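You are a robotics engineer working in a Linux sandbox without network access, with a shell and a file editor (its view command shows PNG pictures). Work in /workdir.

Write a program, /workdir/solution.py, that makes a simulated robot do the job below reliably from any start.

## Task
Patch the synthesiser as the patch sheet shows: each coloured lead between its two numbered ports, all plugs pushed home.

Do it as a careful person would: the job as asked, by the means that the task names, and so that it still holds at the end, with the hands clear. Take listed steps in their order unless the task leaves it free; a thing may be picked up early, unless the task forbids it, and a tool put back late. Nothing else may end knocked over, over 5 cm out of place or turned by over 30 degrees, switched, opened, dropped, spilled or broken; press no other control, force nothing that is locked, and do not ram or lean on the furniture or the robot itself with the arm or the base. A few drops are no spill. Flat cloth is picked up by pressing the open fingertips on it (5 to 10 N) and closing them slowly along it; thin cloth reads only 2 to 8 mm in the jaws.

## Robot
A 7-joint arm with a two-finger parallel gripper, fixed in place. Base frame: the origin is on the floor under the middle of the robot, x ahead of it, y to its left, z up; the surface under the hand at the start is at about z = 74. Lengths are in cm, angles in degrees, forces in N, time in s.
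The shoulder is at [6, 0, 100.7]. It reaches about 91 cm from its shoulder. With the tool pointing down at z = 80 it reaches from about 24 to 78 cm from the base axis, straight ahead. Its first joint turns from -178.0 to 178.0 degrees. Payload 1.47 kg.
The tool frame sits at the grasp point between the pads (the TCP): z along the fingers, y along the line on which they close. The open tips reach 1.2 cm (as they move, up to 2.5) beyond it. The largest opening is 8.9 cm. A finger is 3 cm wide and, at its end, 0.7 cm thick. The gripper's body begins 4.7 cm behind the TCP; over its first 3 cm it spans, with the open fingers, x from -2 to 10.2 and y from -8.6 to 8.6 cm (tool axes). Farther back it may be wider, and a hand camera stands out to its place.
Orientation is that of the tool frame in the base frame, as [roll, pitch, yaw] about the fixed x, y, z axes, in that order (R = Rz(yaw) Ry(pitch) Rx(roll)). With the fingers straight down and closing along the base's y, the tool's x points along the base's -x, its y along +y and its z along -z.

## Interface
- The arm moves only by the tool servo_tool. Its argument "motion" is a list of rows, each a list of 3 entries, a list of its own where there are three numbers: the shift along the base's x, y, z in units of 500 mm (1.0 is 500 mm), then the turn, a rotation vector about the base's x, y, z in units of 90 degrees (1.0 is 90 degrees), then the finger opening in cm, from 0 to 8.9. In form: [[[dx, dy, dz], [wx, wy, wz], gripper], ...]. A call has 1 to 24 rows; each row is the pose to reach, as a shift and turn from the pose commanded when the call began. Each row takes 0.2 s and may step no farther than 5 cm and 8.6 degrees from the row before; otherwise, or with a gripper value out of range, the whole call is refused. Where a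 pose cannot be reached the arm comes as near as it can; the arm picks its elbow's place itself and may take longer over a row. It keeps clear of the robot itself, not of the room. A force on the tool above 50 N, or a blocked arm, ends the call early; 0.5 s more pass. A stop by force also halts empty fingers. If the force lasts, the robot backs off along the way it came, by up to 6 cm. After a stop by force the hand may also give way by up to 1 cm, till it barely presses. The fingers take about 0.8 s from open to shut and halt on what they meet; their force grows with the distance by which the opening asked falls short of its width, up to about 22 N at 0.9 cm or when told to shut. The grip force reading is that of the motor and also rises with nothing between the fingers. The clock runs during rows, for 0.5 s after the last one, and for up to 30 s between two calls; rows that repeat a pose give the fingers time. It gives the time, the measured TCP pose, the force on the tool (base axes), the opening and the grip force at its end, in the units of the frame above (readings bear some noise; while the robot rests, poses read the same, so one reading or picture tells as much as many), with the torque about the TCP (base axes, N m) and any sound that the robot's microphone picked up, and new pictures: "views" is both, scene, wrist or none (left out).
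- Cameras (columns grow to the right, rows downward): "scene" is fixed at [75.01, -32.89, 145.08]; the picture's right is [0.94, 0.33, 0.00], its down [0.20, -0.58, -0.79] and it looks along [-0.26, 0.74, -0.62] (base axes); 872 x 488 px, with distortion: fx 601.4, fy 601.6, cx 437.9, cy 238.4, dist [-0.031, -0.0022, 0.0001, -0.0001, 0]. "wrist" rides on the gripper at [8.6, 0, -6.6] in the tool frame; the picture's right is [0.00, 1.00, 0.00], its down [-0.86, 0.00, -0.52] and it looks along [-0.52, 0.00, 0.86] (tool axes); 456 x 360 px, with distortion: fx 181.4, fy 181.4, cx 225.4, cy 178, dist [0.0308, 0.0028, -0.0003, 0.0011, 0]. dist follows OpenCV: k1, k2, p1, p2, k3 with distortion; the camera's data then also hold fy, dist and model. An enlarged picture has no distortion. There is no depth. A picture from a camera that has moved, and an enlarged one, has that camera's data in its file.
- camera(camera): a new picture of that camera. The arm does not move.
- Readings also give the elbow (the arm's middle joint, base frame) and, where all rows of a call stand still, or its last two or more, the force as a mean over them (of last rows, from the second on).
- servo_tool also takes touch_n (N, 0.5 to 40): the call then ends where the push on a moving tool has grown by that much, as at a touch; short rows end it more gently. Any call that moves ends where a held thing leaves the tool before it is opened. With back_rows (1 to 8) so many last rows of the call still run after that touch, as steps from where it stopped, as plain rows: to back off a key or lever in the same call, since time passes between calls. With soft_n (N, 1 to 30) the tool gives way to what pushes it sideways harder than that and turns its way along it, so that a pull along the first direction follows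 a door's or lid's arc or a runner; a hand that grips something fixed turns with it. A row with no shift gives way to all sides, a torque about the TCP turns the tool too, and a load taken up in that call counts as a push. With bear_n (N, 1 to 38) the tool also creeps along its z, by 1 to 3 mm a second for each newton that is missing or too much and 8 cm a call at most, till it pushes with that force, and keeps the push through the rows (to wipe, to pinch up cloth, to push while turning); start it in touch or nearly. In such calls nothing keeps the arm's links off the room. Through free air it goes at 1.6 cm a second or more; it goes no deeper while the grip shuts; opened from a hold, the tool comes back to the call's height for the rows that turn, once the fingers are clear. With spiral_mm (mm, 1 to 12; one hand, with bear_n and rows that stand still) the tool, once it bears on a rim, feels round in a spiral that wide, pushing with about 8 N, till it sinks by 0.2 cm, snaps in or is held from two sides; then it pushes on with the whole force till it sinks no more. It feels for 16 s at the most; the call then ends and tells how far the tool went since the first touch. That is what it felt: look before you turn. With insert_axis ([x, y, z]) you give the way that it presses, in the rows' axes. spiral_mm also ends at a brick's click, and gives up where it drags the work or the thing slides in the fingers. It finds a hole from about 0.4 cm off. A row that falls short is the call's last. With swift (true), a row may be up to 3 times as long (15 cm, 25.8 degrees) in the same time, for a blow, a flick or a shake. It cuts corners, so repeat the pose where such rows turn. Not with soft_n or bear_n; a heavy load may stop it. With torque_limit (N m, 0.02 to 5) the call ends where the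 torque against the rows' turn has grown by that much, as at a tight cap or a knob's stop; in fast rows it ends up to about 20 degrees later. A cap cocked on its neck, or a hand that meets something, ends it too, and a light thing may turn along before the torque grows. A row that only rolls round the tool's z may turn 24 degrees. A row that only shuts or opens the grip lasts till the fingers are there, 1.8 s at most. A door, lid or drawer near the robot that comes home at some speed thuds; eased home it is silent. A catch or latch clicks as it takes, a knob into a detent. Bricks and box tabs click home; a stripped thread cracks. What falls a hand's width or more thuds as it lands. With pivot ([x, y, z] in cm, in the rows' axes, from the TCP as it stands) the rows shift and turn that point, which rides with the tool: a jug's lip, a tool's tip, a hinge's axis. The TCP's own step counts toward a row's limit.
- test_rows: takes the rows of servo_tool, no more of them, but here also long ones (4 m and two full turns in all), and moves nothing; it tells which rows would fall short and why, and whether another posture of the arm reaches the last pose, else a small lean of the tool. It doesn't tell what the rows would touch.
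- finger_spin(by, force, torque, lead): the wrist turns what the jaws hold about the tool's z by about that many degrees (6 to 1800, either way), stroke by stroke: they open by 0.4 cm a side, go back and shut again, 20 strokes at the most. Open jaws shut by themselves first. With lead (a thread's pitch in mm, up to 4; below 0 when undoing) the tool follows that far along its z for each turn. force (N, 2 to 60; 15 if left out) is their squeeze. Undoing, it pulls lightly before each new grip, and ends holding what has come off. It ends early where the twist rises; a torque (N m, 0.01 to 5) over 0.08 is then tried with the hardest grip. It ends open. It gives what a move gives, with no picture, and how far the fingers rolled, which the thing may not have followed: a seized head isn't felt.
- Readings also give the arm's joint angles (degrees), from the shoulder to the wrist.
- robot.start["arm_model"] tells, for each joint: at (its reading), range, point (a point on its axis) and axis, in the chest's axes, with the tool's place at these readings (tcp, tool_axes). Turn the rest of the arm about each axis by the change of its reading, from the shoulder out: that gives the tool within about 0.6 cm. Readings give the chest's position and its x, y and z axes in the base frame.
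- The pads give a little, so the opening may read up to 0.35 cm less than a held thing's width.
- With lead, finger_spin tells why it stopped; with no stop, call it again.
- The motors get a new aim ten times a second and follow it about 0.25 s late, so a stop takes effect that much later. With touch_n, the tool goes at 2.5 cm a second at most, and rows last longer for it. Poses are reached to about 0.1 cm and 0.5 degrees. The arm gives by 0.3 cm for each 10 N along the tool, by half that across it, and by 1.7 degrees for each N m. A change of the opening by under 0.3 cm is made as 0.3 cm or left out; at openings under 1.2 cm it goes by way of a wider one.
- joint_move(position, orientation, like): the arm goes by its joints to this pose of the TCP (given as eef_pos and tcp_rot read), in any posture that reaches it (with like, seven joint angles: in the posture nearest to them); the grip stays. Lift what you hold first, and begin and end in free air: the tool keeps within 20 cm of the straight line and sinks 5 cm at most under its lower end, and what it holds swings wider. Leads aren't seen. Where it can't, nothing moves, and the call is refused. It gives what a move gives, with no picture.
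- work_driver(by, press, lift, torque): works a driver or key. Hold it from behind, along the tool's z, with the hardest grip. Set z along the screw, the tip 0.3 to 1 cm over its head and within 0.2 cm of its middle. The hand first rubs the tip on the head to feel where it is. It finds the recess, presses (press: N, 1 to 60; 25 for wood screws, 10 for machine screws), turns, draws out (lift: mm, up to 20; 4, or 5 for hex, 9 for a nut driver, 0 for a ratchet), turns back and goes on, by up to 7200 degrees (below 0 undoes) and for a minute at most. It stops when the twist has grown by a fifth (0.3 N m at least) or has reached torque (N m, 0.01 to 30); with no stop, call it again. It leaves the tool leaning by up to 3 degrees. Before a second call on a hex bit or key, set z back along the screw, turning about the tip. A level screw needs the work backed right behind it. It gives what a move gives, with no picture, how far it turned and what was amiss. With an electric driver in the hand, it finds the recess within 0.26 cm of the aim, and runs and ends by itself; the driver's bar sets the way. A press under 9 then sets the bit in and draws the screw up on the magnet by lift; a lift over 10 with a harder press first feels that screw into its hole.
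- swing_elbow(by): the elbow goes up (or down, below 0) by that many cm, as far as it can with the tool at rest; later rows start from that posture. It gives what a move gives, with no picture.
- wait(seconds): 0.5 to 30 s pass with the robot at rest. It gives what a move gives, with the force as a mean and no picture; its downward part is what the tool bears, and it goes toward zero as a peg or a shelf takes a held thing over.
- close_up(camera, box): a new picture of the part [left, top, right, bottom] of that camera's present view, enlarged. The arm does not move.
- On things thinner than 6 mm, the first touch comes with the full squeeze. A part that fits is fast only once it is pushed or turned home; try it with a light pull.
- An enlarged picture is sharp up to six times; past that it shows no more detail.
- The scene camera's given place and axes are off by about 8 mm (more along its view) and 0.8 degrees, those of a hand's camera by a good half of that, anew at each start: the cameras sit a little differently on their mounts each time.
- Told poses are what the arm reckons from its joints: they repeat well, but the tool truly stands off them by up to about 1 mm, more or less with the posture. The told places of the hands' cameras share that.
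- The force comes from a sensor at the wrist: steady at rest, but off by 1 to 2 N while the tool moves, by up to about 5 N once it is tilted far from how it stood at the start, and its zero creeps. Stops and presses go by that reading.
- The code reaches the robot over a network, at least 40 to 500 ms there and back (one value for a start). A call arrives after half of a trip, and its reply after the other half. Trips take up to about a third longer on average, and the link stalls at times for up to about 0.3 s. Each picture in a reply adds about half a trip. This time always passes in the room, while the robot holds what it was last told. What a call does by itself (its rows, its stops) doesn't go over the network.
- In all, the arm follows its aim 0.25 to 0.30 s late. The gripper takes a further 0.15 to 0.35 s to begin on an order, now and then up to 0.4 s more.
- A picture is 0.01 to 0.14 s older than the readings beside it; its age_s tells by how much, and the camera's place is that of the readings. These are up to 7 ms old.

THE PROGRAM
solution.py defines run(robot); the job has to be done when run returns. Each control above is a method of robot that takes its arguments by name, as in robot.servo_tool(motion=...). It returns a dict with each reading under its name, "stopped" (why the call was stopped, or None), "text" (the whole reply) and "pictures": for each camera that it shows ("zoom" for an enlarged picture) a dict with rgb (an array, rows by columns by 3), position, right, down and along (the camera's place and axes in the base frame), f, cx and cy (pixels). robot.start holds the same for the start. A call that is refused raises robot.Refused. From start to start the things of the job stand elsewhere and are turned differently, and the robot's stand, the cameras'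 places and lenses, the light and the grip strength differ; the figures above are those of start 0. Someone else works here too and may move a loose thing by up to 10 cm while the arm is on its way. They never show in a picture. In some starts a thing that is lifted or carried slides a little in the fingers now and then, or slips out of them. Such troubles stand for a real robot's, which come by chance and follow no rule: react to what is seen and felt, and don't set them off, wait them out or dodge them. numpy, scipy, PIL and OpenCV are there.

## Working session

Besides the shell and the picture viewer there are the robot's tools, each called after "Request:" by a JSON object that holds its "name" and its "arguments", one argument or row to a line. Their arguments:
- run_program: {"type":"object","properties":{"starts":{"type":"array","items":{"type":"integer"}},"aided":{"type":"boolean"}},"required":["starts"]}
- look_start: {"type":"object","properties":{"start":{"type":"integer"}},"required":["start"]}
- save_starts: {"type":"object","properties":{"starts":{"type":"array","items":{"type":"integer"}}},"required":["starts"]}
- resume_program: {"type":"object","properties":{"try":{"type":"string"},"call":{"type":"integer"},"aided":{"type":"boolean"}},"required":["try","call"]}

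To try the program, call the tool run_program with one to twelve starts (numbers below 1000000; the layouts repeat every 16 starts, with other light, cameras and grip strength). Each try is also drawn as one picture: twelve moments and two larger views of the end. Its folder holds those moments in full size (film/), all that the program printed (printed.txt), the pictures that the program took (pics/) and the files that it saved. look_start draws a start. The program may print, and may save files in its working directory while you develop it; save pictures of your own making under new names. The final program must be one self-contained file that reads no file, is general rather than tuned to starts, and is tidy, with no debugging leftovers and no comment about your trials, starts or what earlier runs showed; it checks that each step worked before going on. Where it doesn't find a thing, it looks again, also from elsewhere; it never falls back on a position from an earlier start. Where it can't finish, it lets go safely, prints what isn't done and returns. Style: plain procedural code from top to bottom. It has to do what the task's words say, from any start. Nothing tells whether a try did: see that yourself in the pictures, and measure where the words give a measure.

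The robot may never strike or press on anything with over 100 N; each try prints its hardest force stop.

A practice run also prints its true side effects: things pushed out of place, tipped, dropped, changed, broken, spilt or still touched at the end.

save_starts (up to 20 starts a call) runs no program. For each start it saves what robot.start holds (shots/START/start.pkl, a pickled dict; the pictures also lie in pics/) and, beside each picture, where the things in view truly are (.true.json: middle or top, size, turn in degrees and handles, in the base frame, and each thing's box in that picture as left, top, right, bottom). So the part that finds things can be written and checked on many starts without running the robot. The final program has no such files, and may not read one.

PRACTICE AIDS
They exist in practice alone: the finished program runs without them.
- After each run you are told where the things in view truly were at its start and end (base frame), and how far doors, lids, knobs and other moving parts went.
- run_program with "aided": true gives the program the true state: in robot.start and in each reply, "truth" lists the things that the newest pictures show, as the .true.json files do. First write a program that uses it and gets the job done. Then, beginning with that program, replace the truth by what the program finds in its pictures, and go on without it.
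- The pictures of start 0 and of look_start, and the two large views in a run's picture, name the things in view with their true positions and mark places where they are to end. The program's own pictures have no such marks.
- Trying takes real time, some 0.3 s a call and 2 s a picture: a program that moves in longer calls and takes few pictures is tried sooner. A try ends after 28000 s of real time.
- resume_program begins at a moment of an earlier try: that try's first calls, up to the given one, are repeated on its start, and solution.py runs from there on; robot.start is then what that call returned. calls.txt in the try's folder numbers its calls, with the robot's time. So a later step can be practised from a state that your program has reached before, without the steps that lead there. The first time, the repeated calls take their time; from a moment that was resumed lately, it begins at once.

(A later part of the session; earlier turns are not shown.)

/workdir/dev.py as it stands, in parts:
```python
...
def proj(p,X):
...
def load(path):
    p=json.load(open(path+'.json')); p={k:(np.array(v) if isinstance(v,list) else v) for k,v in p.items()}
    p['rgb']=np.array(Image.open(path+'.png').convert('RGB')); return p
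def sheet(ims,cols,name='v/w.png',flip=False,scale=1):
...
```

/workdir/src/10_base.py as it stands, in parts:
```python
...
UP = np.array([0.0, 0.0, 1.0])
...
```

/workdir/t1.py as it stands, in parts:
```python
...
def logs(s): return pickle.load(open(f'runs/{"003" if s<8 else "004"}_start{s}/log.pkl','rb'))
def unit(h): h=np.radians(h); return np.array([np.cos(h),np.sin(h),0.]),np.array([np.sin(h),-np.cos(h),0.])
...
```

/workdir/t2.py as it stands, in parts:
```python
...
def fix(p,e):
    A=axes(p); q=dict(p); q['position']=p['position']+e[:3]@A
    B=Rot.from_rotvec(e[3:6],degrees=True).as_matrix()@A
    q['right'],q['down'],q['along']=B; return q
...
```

```bash
cd /workdir; d=$(ls -d runs/*|tail -1); echo $d; grep -v '    \. \|   pic' $d/out.txt | head -48 | cut -c1-150
```

```text
runs/007_start0
  20.5 survey [62.57, 38.24, 77.58, 45.1] [0.06, -0.11, -0.42, -0.28, -0.43, -0.01] 85 0.70
  24.5 white synth [62.54, 38.2, 77.58, 45.05] 9 [([66.1, 25.1, 74.9], -4, 90), ([63.7, 27.9, 74.9], -4, 90)]
  36.9 grip 1.08 77.31 [-1.89, 0.01, 2.79]
  46.7 push [-0.81, 0.02, -0.05] [-3.78, -0.21, 1.33] [-0.1, 0.3, 0.03] [0.09, -0.06, 0.03]
  48.4 push [-0.68, 0.01, -0.05] [-2.66, -0.5, -0.24] [0.1, 0.1, -0.03] [-0.01, -0.08, 0.01]
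  49.7 push [-0.51, 0.01, -0.06] [-3.71, -0.53, 0.55] [0.1, -0.0, -0.03] [0.0, -0.01, 0.01]
  51.1 push [-0.46, 0.01, -0.06] [-4.52, -0.96, 0.2] [0.0, 0.1, -0.05] [-0.02, -0.11, 0.02]
  52.4 push [-0.46, 0.01, -0.03] [-5.47, -0.42, 0.38] [0.1, 0.2, 0.06] [-0.04, -0.09, 0.01]
  53.8 push [-0.33, 0.02, -0.04] [-7.58, -0.57, 0.66] [-0.2, -0.0, 0.11] [0.11, -0.11, 0.05]
  55.1 push [-0.31, 0.02, -0.04] [-8.8, -0.28, 1.01] [-0.2, 0.1, 0.21] [0.05, -0.11, 0.03]
  56.5 push [-0.15, -0.0, -0.04] [-9.22, -1.21, 0.86] [-0.2, 0.1, 0.21] [0.02, -0.15, 0.04]
  57.8 push [-0.04, 0.01, -0.06] [-8.31, -0.58, 0.0] [0.0, 0.3, -0.25] [0.06, -0.16, 0.03]
  59.1 push [0.13, 0.05, -0.05] [-8.54, -0.18, 0.19] [0.1, 0.0, 0.07] [-0.01, -0.2, 0.01]
  60.5 push [0.15, 0.05, -0.05] [-10.62, -0.38, 0.96] [0.1, 0.1, 0.17] [0.1, -0.24, 0.02]
  61.9 push [0.16, 0.04, -0.06] [-13.53, -1.57, 2.09] [-0.0, 0.3, 0.15] [0.07, -0.24, 0.01]
  63.2 push [0.15, 0.04, -0.06] [-16.27, -2.09, 2.8] [-0.2, 0.4, -0.09] [0.1, -0.33, 0.0]
  64.9 ease [0.16, 0.04, -0.04] [-5.84, 1.7, -2.15]
  66.2 ease [0.16, 0.04, -0.04] [-5.01, 1.21, -2.35]
  67.6 ease [0.16, 0.04, -0.04] [-2.79, 1.31, -2.04]
  75.7 white synth [62.56, 38.22, 77.58, 45.08] 8 [([63.8, 30.5, 75.0], 22, 90)]
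  88.0 grip 1.08 77.29 [-1.91, 0.03, 2.66]
  98.3 push [-0.87, 0.05, 0.07] [-4.61, -1.94, 1.93] [-0.2, 0.3, 0.15] [0.04, -0.06, 0.05]
  99.9 push [-0.82, 0.05, 0.07] [-4.76, -0.9, 0.83] [-0.1, 0.4, 0.26] [-0.02, -0.11, 0.01]
 101.3 push [-0.67, 0.04, 0.05] [-3.87, -0.51, 0.48] [0.0, 0.3, -0.12] [0.06, -0.08, 0.03]
 102.6 push [-0.51, 0.04, 0.06] [-4.19, -0.74, 0.03] [0.0, -0.2, 0.08] [-0.04, -0.07, 0.01]
 104.0 push [-0.5, 0.04, 0.06] [-5.56, -1.29, 0.52] [-0.1, -0.2, 0.06] [-0.04, -0.05, 0.02]
 105.3 push [-0.44, 0.03, 0.05] [-7.99, -1.26, 1.5] [-0.1, -0.1, 0.06] [0.04, -0.07, 0.04]
 106.7 push [-0.38, 0.04, 0.05] [-8.4, -0.61, 1.36] [0.2, 0.4, 0.11] [0.01, -0.22, 0.0]
 108.0 push [-0.38, 0.04, 0.05] [-10.06, -0.81, 1.85] [0.1, 0.6, 0.1] [0.04, -0.23, 0.04]
 109.4 push [-0.31, 0.03, 0.04] [-11.95, -1.03, 1.96] [0.0, 0.3, -0.22] [0.06, -0.23, 0.04]
 110.7 push [-0.26, 0.02, 0.04] [-13.46, -2.25, 2.21] [-0.2, 0.3, -0.05] [0.03, -0.3, 0.06]
 112.4 push [-0.24, 0.02, 0.03] [-13.88, -1.48, 1.29] [-0.2, 0.4, 0.05] [0.02, -0.35, 0.04]
 113.7 push [-0.03, 0.03, 0.02] [-11.96, -0.42, 0.13] [-0.1, -0.0, 0.36] [0.03, -0.31, 0.01]
 115.1 push [0.09, 0.02, 0.03] [-12.17, 0.4, -0.22] [0.49, -0.2, 0.27] [0.04, -0.29, 0.0]
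 116.7 push [0.15, -0.0, 0.05] [-13.87, -0.8, 0.22] [-0.0, 0.1, 0.08] [0.05, -0.3, -0.01]
 118.1 push [0.15, -0.0, 0.05] [-17.78, -1.55, 1.35] [-0.0, 0.3, 0.08] [0.1, -0.37, 0.02]
 119.8 ease [0.15, -0.01, 0.07] [-7.2, 1.97, -1.86]
 121.1 ease [0.15, -0.02, 0.11] [-4.5, 2.31, -2.58]
 122.5 ease [0.16, -0.02, 0.12] [-2.53, 2.17, -2.36]
 131.4 purple synth [62.57, 38.19, 77.58, 45.1] 8 [([51.5, 41.9, 75.0], -4, 90), ([49.1, 44.7, 74.9], -4, 90)]
 144.8 grip 1.08 77.30 [-1.9, -0.01, 2.67]
 156.6 push [-0.86, 0.04, 0.04] [-4.64, -1.5, 2.12] [-0.0, 0.0, 0.1] [0.04, -0.08, 0.04]
 158.3 push [-0.79, 0.04, 0.03] [-4.63, -0.4, 0.63] [-0.0, 0.2, 0.2] [0.01, -0.13, 0.01]
 159.6 push [-0.59, 0.03, 0.03] [-3.09, -0.13, -0.27] [-0.0, 0.1, 0.2] [0.01, -0.08, 0.01]
 161.0 push [-0.48, 0.04, 0.05] [-4.07, 0.0, -0.22] [0.3, -0.0, -0.15] [0.01, -0.06, -0.02]
 162.3 push [-0.47, 0.05, 0.05] [-4.98, -0.6, 0.07] [-0.2, 0.1, -0.14] [0.04, -0.09, 0.03]
 163.7 push [-0.41, 0.05, 0.03] [-7.03, -0.58, 0.8] [-0.1, 0.2, -0.02] [0.08, -0.09, 0.05]
 165.0 push [-0.31, 0.03, 0.01] [-9.0, -1.28, 1.59] [-0.1, 0.3, -0.02] [0.12, -0.13, 0.07]
```

```bash
cd /workdir
d=runs/007_start0; grep -v '    \. \|   pic\|push\|ease' $d/out.txt | cut -c1-190; python3 - <<'EOF'
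import re
cur=[]
for l in open('/workdir/runs/007_start0/out.txt'):
    if ' push ' in l:
        v=re.findall(r'\[([^\]]*)\]',l); o=eval(v[0]); f=eval(v[1]); cur.append('%.2f:%.0f'%(o[0],-f[0]))
    if ' grip ' in l and cur: print(' '.join(cur)); cur=[]
print(' '.join(cur))
EOF
```

```text
  20.5 survey [62.57, 38.24, 77.58, 45.1] [0.06, -0.11, -0.42, -0.28, -0.43, -0.01] 85 0.70
  24.5 white synth [62.54, 38.2, 77.58, 45.05] 9 [([66.1, 25.1, 74.9], -4, 90), ([63.7, 27.9, 74.9], -4, 90)]
  36.9 grip 1.08 77.31 [-1.89, 0.01, 2.79]
  75.7 white synth [62.56, 38.22, 77.58, 45.08] 8 [([63.8, 30.5, 75.0], 22, 90)]
  88.0 grip 1.08 77.29 [-1.91, 0.03, 2.66]
 131.4 purple synth [62.57, 38.19, 77.58, 45.1] 8 [([51.5, 41.9, 75.0], -4, 90), ([49.1, 44.7, 74.9], -4, 90)]
 144.8 grip 1.08 77.30 [-1.9, -0.01, 2.67]
 189.4 purple synth [62.6, 38.19, 77.58, 45.14] 7 [([49.0, 41.8, 75.0], 68, 85)]
 203.5 grip 1.08 77.30 [-1.9, 0.0, 2.67]
 252.7 blue synth [62.57, 38.21, 77.58, 45.03] 7 [([61.3, 30.7, 75.0], -4, 90), ([58.8, 33.5, 75.0], -4, 90)]
 270.0 grip 1.32 77.38 [-1.82, -0.01, 2.74]
 311.3 blue synth [62.45, 38.25, 77.58, 44.77] 7 [([61.7, 30.6, 75.0], -23, 90), ([57.4, 38.2, 76.4], 3, 93)]
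 323.9 grip 0.00 78.18 [-1.98, -0.05, 2.14]
 366.2 pink synth [62.46, 38.26, 77.58, 44.8] 7 [([55.8, 37.2, 74.9], 1, 90), ([54.1, 39.1, 75.0], -3, 90)]
 377.9 grip 0.96 77.68 [-1.73, 0.02, 3.14]
 421.3 pink synth [62.46, 38.27, 77.58, 44.78] 6 [([67.3, 31.2, 74.6], -12, 85), ([54.4, 40.6, 75.0], 32, 90)]
 434.4 grip 1.08 77.30 [-1.9, 0.05, 2.67]
 477.0 orange synth [62.47, 38.25, 77.58, 44.74] 6 [([71.0, 19.6, 75.0], -4, 90), ([68.6, 22.4, 75.0], -4, 90)]
 490.0 grip 0.07 78.03 [-1.67, 0.12, 3.39]
 533.9 orange synth [62.45, 38.27, 77.58, 44.71] 6 [([71.0, 19.6, 75.0], -4, 90), ([68.7, 22.4, 75.0], -7, 90)]
 546.4 grip 0.29 78.01 [-1.59, 0.11, 3.36]
 610.5 []
-0.81:4 -0.68:3 -0.51:4 -0.46:5 -0.46:5 -0.33:8 -0.31:9 -0.15:9 -0.04:8 0.13:9 0.15:11 0.16:14 0.15:16
-0.87:5 -0.82:5 -0.67:4 -0.51:4 -0.50:6 -0.44:8 -0.38:8 -0.38:10 -0.31:12 -0.26:13 -0.24:14 -0.03:12 0.09:12 0.15:14 0.15:18
-0.86:5 -0.79:5 -0.59:3 -0.48:4 -0.47:5 -0.41:7 -0.31:9 -0.27:11 -0.27:10 -0.14:9 0.01:9 0.09:9 0.13:11 0.12:15 0.13:18
-1.11:-0 -1.12:3 -1.12:6 -0.82:3 -0.75:4 -0.69:6 -0.57:6 -0.46:6 -0.39:6 -0.37:8 -0.31:10 -0.29:12 -0.24:14 -0.24:14 -0.06:15 0.09:14 0.26:11 0.26:14 0.28:16
-0.74:-0 -0.58:-0 -0.48:0 -0.27:-0 -0.17:-0 -0.05:-0 0.07:-0 0.19:0 0.33:0 0.46:0 0.46:3 0.46:6 0.46:9 0.45:13 0.46:16
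-0.77:0 -0.63:0 -0.48:0 -0.35:0 -0.23:0 -0.11:0 0.06:0 0.21:0 0.35:0 0.42:-0 0.56:0 0.56:4 0.56:6 0.56:9 0.56:12 0.56:15
-0.90:0 -0.73:0 -0.64:0 -0.52:-0 -0.34:-1 -0.21:-0 -0.06:-0 0.02:-0 0.15:-0 0.28:-0 0.41:-0 0.46:1 0.46:6 0.46:8 0.46:11 0.46:13 0.46:15
-0.82:5 -0.74:5 -0.55:4 -0.45:3 -0.39:5 -0.33:7 -0.29:9 -0.30:10 -0.24:11 -0.15:13 -0.05:12 0.09:11 0.20:12 0.21:14 0.21:17
-0.63:-0 -0.53:-0 -0.39:-0 -0.31:0 -0.12:0 -0.06:-0 0.17:0 0.24:0 0.35:-0 0.46:2 0.45:5 0.45:9 0.44:11 0.45:14 0.46:15 0.45:18
-1.32:-5 -1.31:-4 -1.28:-2 -1.26:-2 -1.22:-1 -1.18:0 -1.10:1 -1.04:2 -0.96:4 -0.93:5 -0.86:6 -0.74:5 -0.70:6 -0.53:5 -0.37:5 -0.21:5 -0.17:5 0.02:6 0.13:6 0.32:5 0.38:6 0.54:6 0.60:6 0.87:4 0.89:4 1.11:5 1.16:5 1.32:4 1.38:6 1.60:4
```

View /workdir/runs/007_start0/film.png

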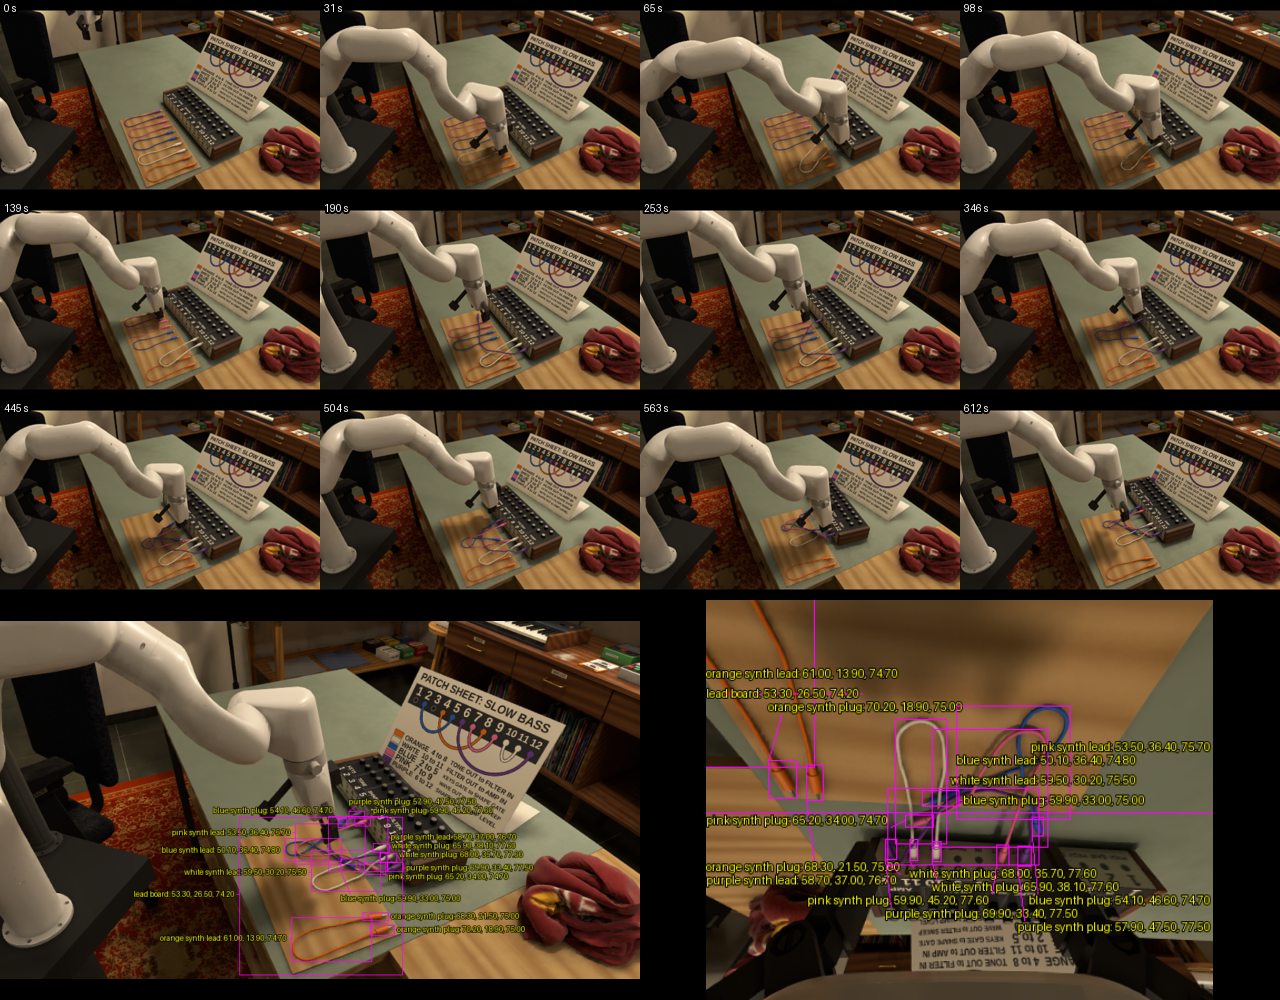

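```bash
cd /workdir; d=runs/007_start0; awk '$1>=480 && $1<=490' $d/out.txt | cut -c1-210; echo; awk '$1>=546 && $1<=560' $d/out.txt | cut -c1-230; python3 -c "
from dev import *
L=pickle.load(open('$d/pics.pkl','rb'))
print(len(L))
ims=[]
for i,e in enumerate(L):
    if e['by']=='run' and e['pic']['f']<200 and 'port' not in e['tag'] or i==len(L)-1:
        im=np.ascontiguousarray(e['pic']['rgb'][::-1,::-1][90:]); cv2.putText(im,'%d %s'%(i,e['clock']),(5,20),0,0.6,(255,255,0),1); ims.append(im)
sheet(ims,4)
"
```

```text
 480.3    . [69.84, 23.53, 86.19] [180.0, 9.9, -138.8] [-0.4, -0.1, -0.4] 8.83 j7 144.00
 480.3    pic 106 run
 482.8    . [66.9, 20.92, 81.6] [180.0, 10.0, -139.1] [-0.4, 0.2, -0.1] 2.28 j7 139.60
 482.8    pic 107 run
 484.4    . [66.89, 20.86, 77.91] [179.9, 10.0, -139.1] [0.7, 0.5, 0.5] 2.28 j7 137.90
 486.5    . [66.93, 20.86, 77.54] [180.0, 10.4, -139.2] [1.8, 0.3, 1.3] 2.28 j7 137.60 stopped in row 7: the force on the tool changed by as much as was asked; the commanded pose now lies on the row's line, as 
 487.6    . [66.91, 20.84, 77.6] [180.0, 10.2, -139.2] [0.9, 0.0, 0.1] 2.28 j7 137.70
 490.0    . [67.0, 20.86, 78.03] [-179.9, 10.4, -139.2] [-1.1, -0.5, 5.1] 0.07 j7 137.70
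 490.0 grip 0.07 78.03 [-1.67, 0.12, 3.39]
 490.0    pic 108 run

 546.4    . [67.01, 20.96, 78.01] [-179.9, 10.5, -142.1] [0.1, -1.0, 6.0] 0.29 j7 140.50
 546.4 grip 0.29 78.01 [-1.59, 0.11, 3.36]
 546.4    pic 120 run
 548.0    . [66.88, 21.09, 81.61] [179.9, 9.6, -142.1] [6.4, 2.5, -6.6] 0.29 j7 142.80
 550.0    . [62.39, 30.22, 81.85] [-179.6, 8.5, -136.0] [1.3, -11.0, -9.0] 0.31 j7 148.20
 551.3    . [62.88, 31.04, 80.73] [-179.9, 9.6, -136.3] [-0.7, -17.7, -5.3] 0.31 j7 148.00
 551.3    pic 121 run
 551.3    pic 122 run
 553.1    . [62.83, 32.5, 80.84] [-180.0, 10.4, -134.5] [0.3, -12.6, -4.6] 0.29 j7 147.10
 554.5    . [62.82, 32.5, 80.85] [179.9, 10.4, -134.5] [0.4, -12.4, -4.6] 0.29 j7 147.10
 557.4    . [63.41, 32.39, 80.55] [-179.9, 9.6, -135.3] [-1.0, -4.4, -0.6] 0.29 j7 148.30 stopped in row 8: the force on the tool changed by as much as was asked; the commanded pose now lies on the row's line, as far along as the 
 557.4 push [-1.32, 0.1, -0.07] [4.8, -6.66, 4.06] [0.1, 0.4, 0.03] [0.03, -0.08, -0.08]
 557.4    pic 123 push_home
 559.1    . [63.4, 32.43, 80.57] [-179.8, 9.4, -135.4] [-1.1, -5.8, -1.7] 0.29 j7 148.60
 559.1 push [-1.31, 0.08, -0.06] [3.72, -5.68, 3.06] [0.2, 0.6, 0.15] [-0.04, -0.1, -0.12]
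129
```

View /workdir/v/w.png

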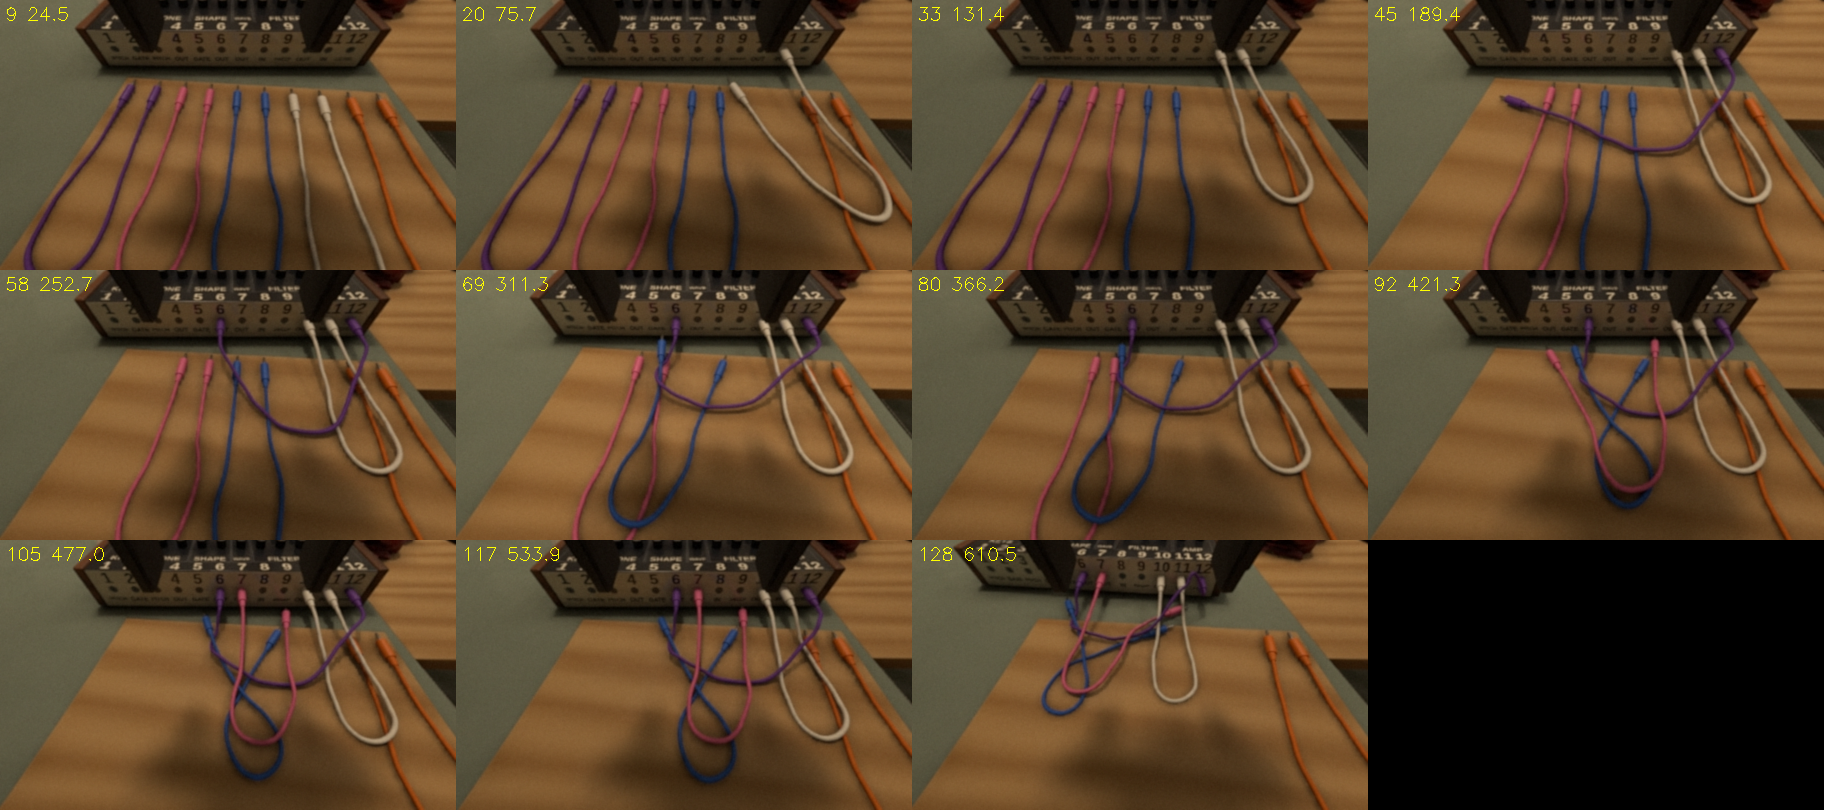

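```bash
cd /workdir
cat > t4.py <<'EOF'
from t2 import *
R=pickle.load(open('ba.pkl','rb'))
np.set_printoptions(suppress=True,linewidth=200)
names=['orange','white','blue','pink','purple']
A={}
for st in range(16):
    L=logs(st); s,e=R[st]
    th=json.load(open(f'shots/{st}/pics/000_scene.true.json'))['things']
    pl=np.array([t['centre'] for t in th if 'plug' in t['name']]); c=pl.mean(0); v=pl[0]-pl[-1]; h=np.degrees(np.arctan2(v[1],v[0]))+90
    f,r=unit(h)
    for i in (5,8):
        p=fix(L[i]['pictures']['wrist'],e); im=p['rgb'].astype(np.float32)
        def col(X):
            uv=proj(p,np.array(X)[None]).astype(np.float32); ok=(uv[0,:,0]>2)&(uv[0,:,0]<453)&(uv[0,:,1]>2)&(uv[0,:,1]<357)
            q=cv2.remap(im,uv[...,0],uv[...,1],1)[0][ok]+2
            return np.c_[np.log(q[:,0]/q[:,1]),np.log(q[:,2]/q[:,1]),np.log(q.mean(1))]
        d={}
        d['board']=col([x+1.85*r-k*f-0.55*UP for x in pl[1:] for k in (0,3,6)])
        d['table']=col([c+3.5*f+k*r-0.95*UP for k in range(-15,10,2)])
        for k,n in enumerate(names): d[n]=col([x-0.15*f+j*f for x in pl[2*k:2*k+2] for j in (-0.7,0,0.5)])
        b=np.median(d['board'],0)
        A.setdefault('abs',[]).append(b[None])
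        for n in d: A.setdefault(n,[]).append(d[n]-b)
for n,v in A.items():
    v=np.concatenate(v); print(n.ljust(7),*[np.round(np.percentile(v[:,k],[1,10,50,90,99]),2) for k in range(3)])
EOF
python3 t4.py; python3 -c "
from dev import *
L=pickle.load(open('runs/007_start0/pics.pkl','rb'))
sheet([L[i]['pic']['rgb'] for i in (21,46,47,59,81,82,93,106)],4,flip=True,scale=0.8)
"
```

```text
abs     [0.28 0.3  0.33 0.36 0.37] [-0.6  -0.58 -0.55 -0.49 -0.48] [4.1  4.24 4.49 4.69 4.75]
board   [-0.04 -0.03  0.    0.04  0.08] [-0.2  -0.07  0.    0.04  0.06] [-0.66 -0.22  0.    0.13  0.23]
table   [-0.26 -0.18 -0.07 -0.02  0.02] [-0.04  0.03  0.1   0.2   0.25] [-0.16 -0.06  0.07  0.21  0.26]
orange  [0.26 0.31 0.42 0.51 0.58] [-1.65 -1.24 -0.58 -0.17 -0.04] [-0.55 -0.32 -0.12  0.13  0.27]
white   [-0.24 -0.23 -0.21 -0.19 -0.15] [0.28 0.33 0.35 0.37 0.39] [0.06 0.32 0.5  0.59 0.67]
blue    [-0.82 -0.69 -0.57 -0.54 -0.5 ] [0.88 0.91 0.94 1.01 1.08] [-0.52 -0.26 -0.01  0.1   0.17]
pink    [0.31 0.34 0.38 0.46 0.52] [0.64 0.66 0.68 0.72 0.76] [0.09 0.21 0.33 0.43 0.5 ]
purple  [0.02 0.08 0.13 0.3  0.35] [0.95 0.97 1.04 1.22 1.27] [-0.4  -0.29 -0.07  0.04  0.21]
```

View /workdir/v/w.png

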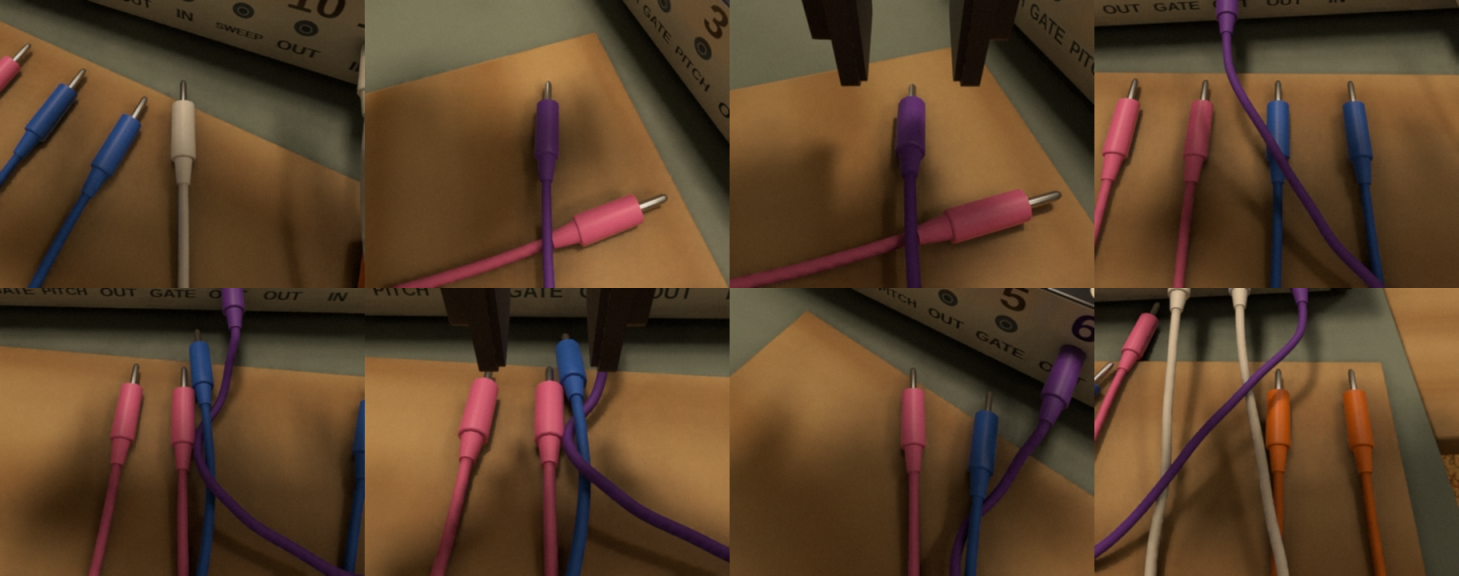

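```bash
cd /workdir; ls; cat build.sh; wc -l src/*
```

```text
__pycache__
ba.pkl
build.sh
coarse.pkl
dev.py
pics
runs
shots
solution.py
src
start0
t1.py
t2.py
t3.py
t4.py
v
#!/bin/bash
cd /workdir
if [ "$1" = final ]; then cat src/[0-9]*.py | grep -v '#DEV$' > solution.py
else cat src/[0-9]*.py src/dev_*.py > solution.py; fi
python3 -m py_compile solution.py
  106 src/10_base.py
   94 src/20_arm.py
  132 src/40_synth.py
  111 src/90_run.py
   43 src/dev_log.py
  486 total
```

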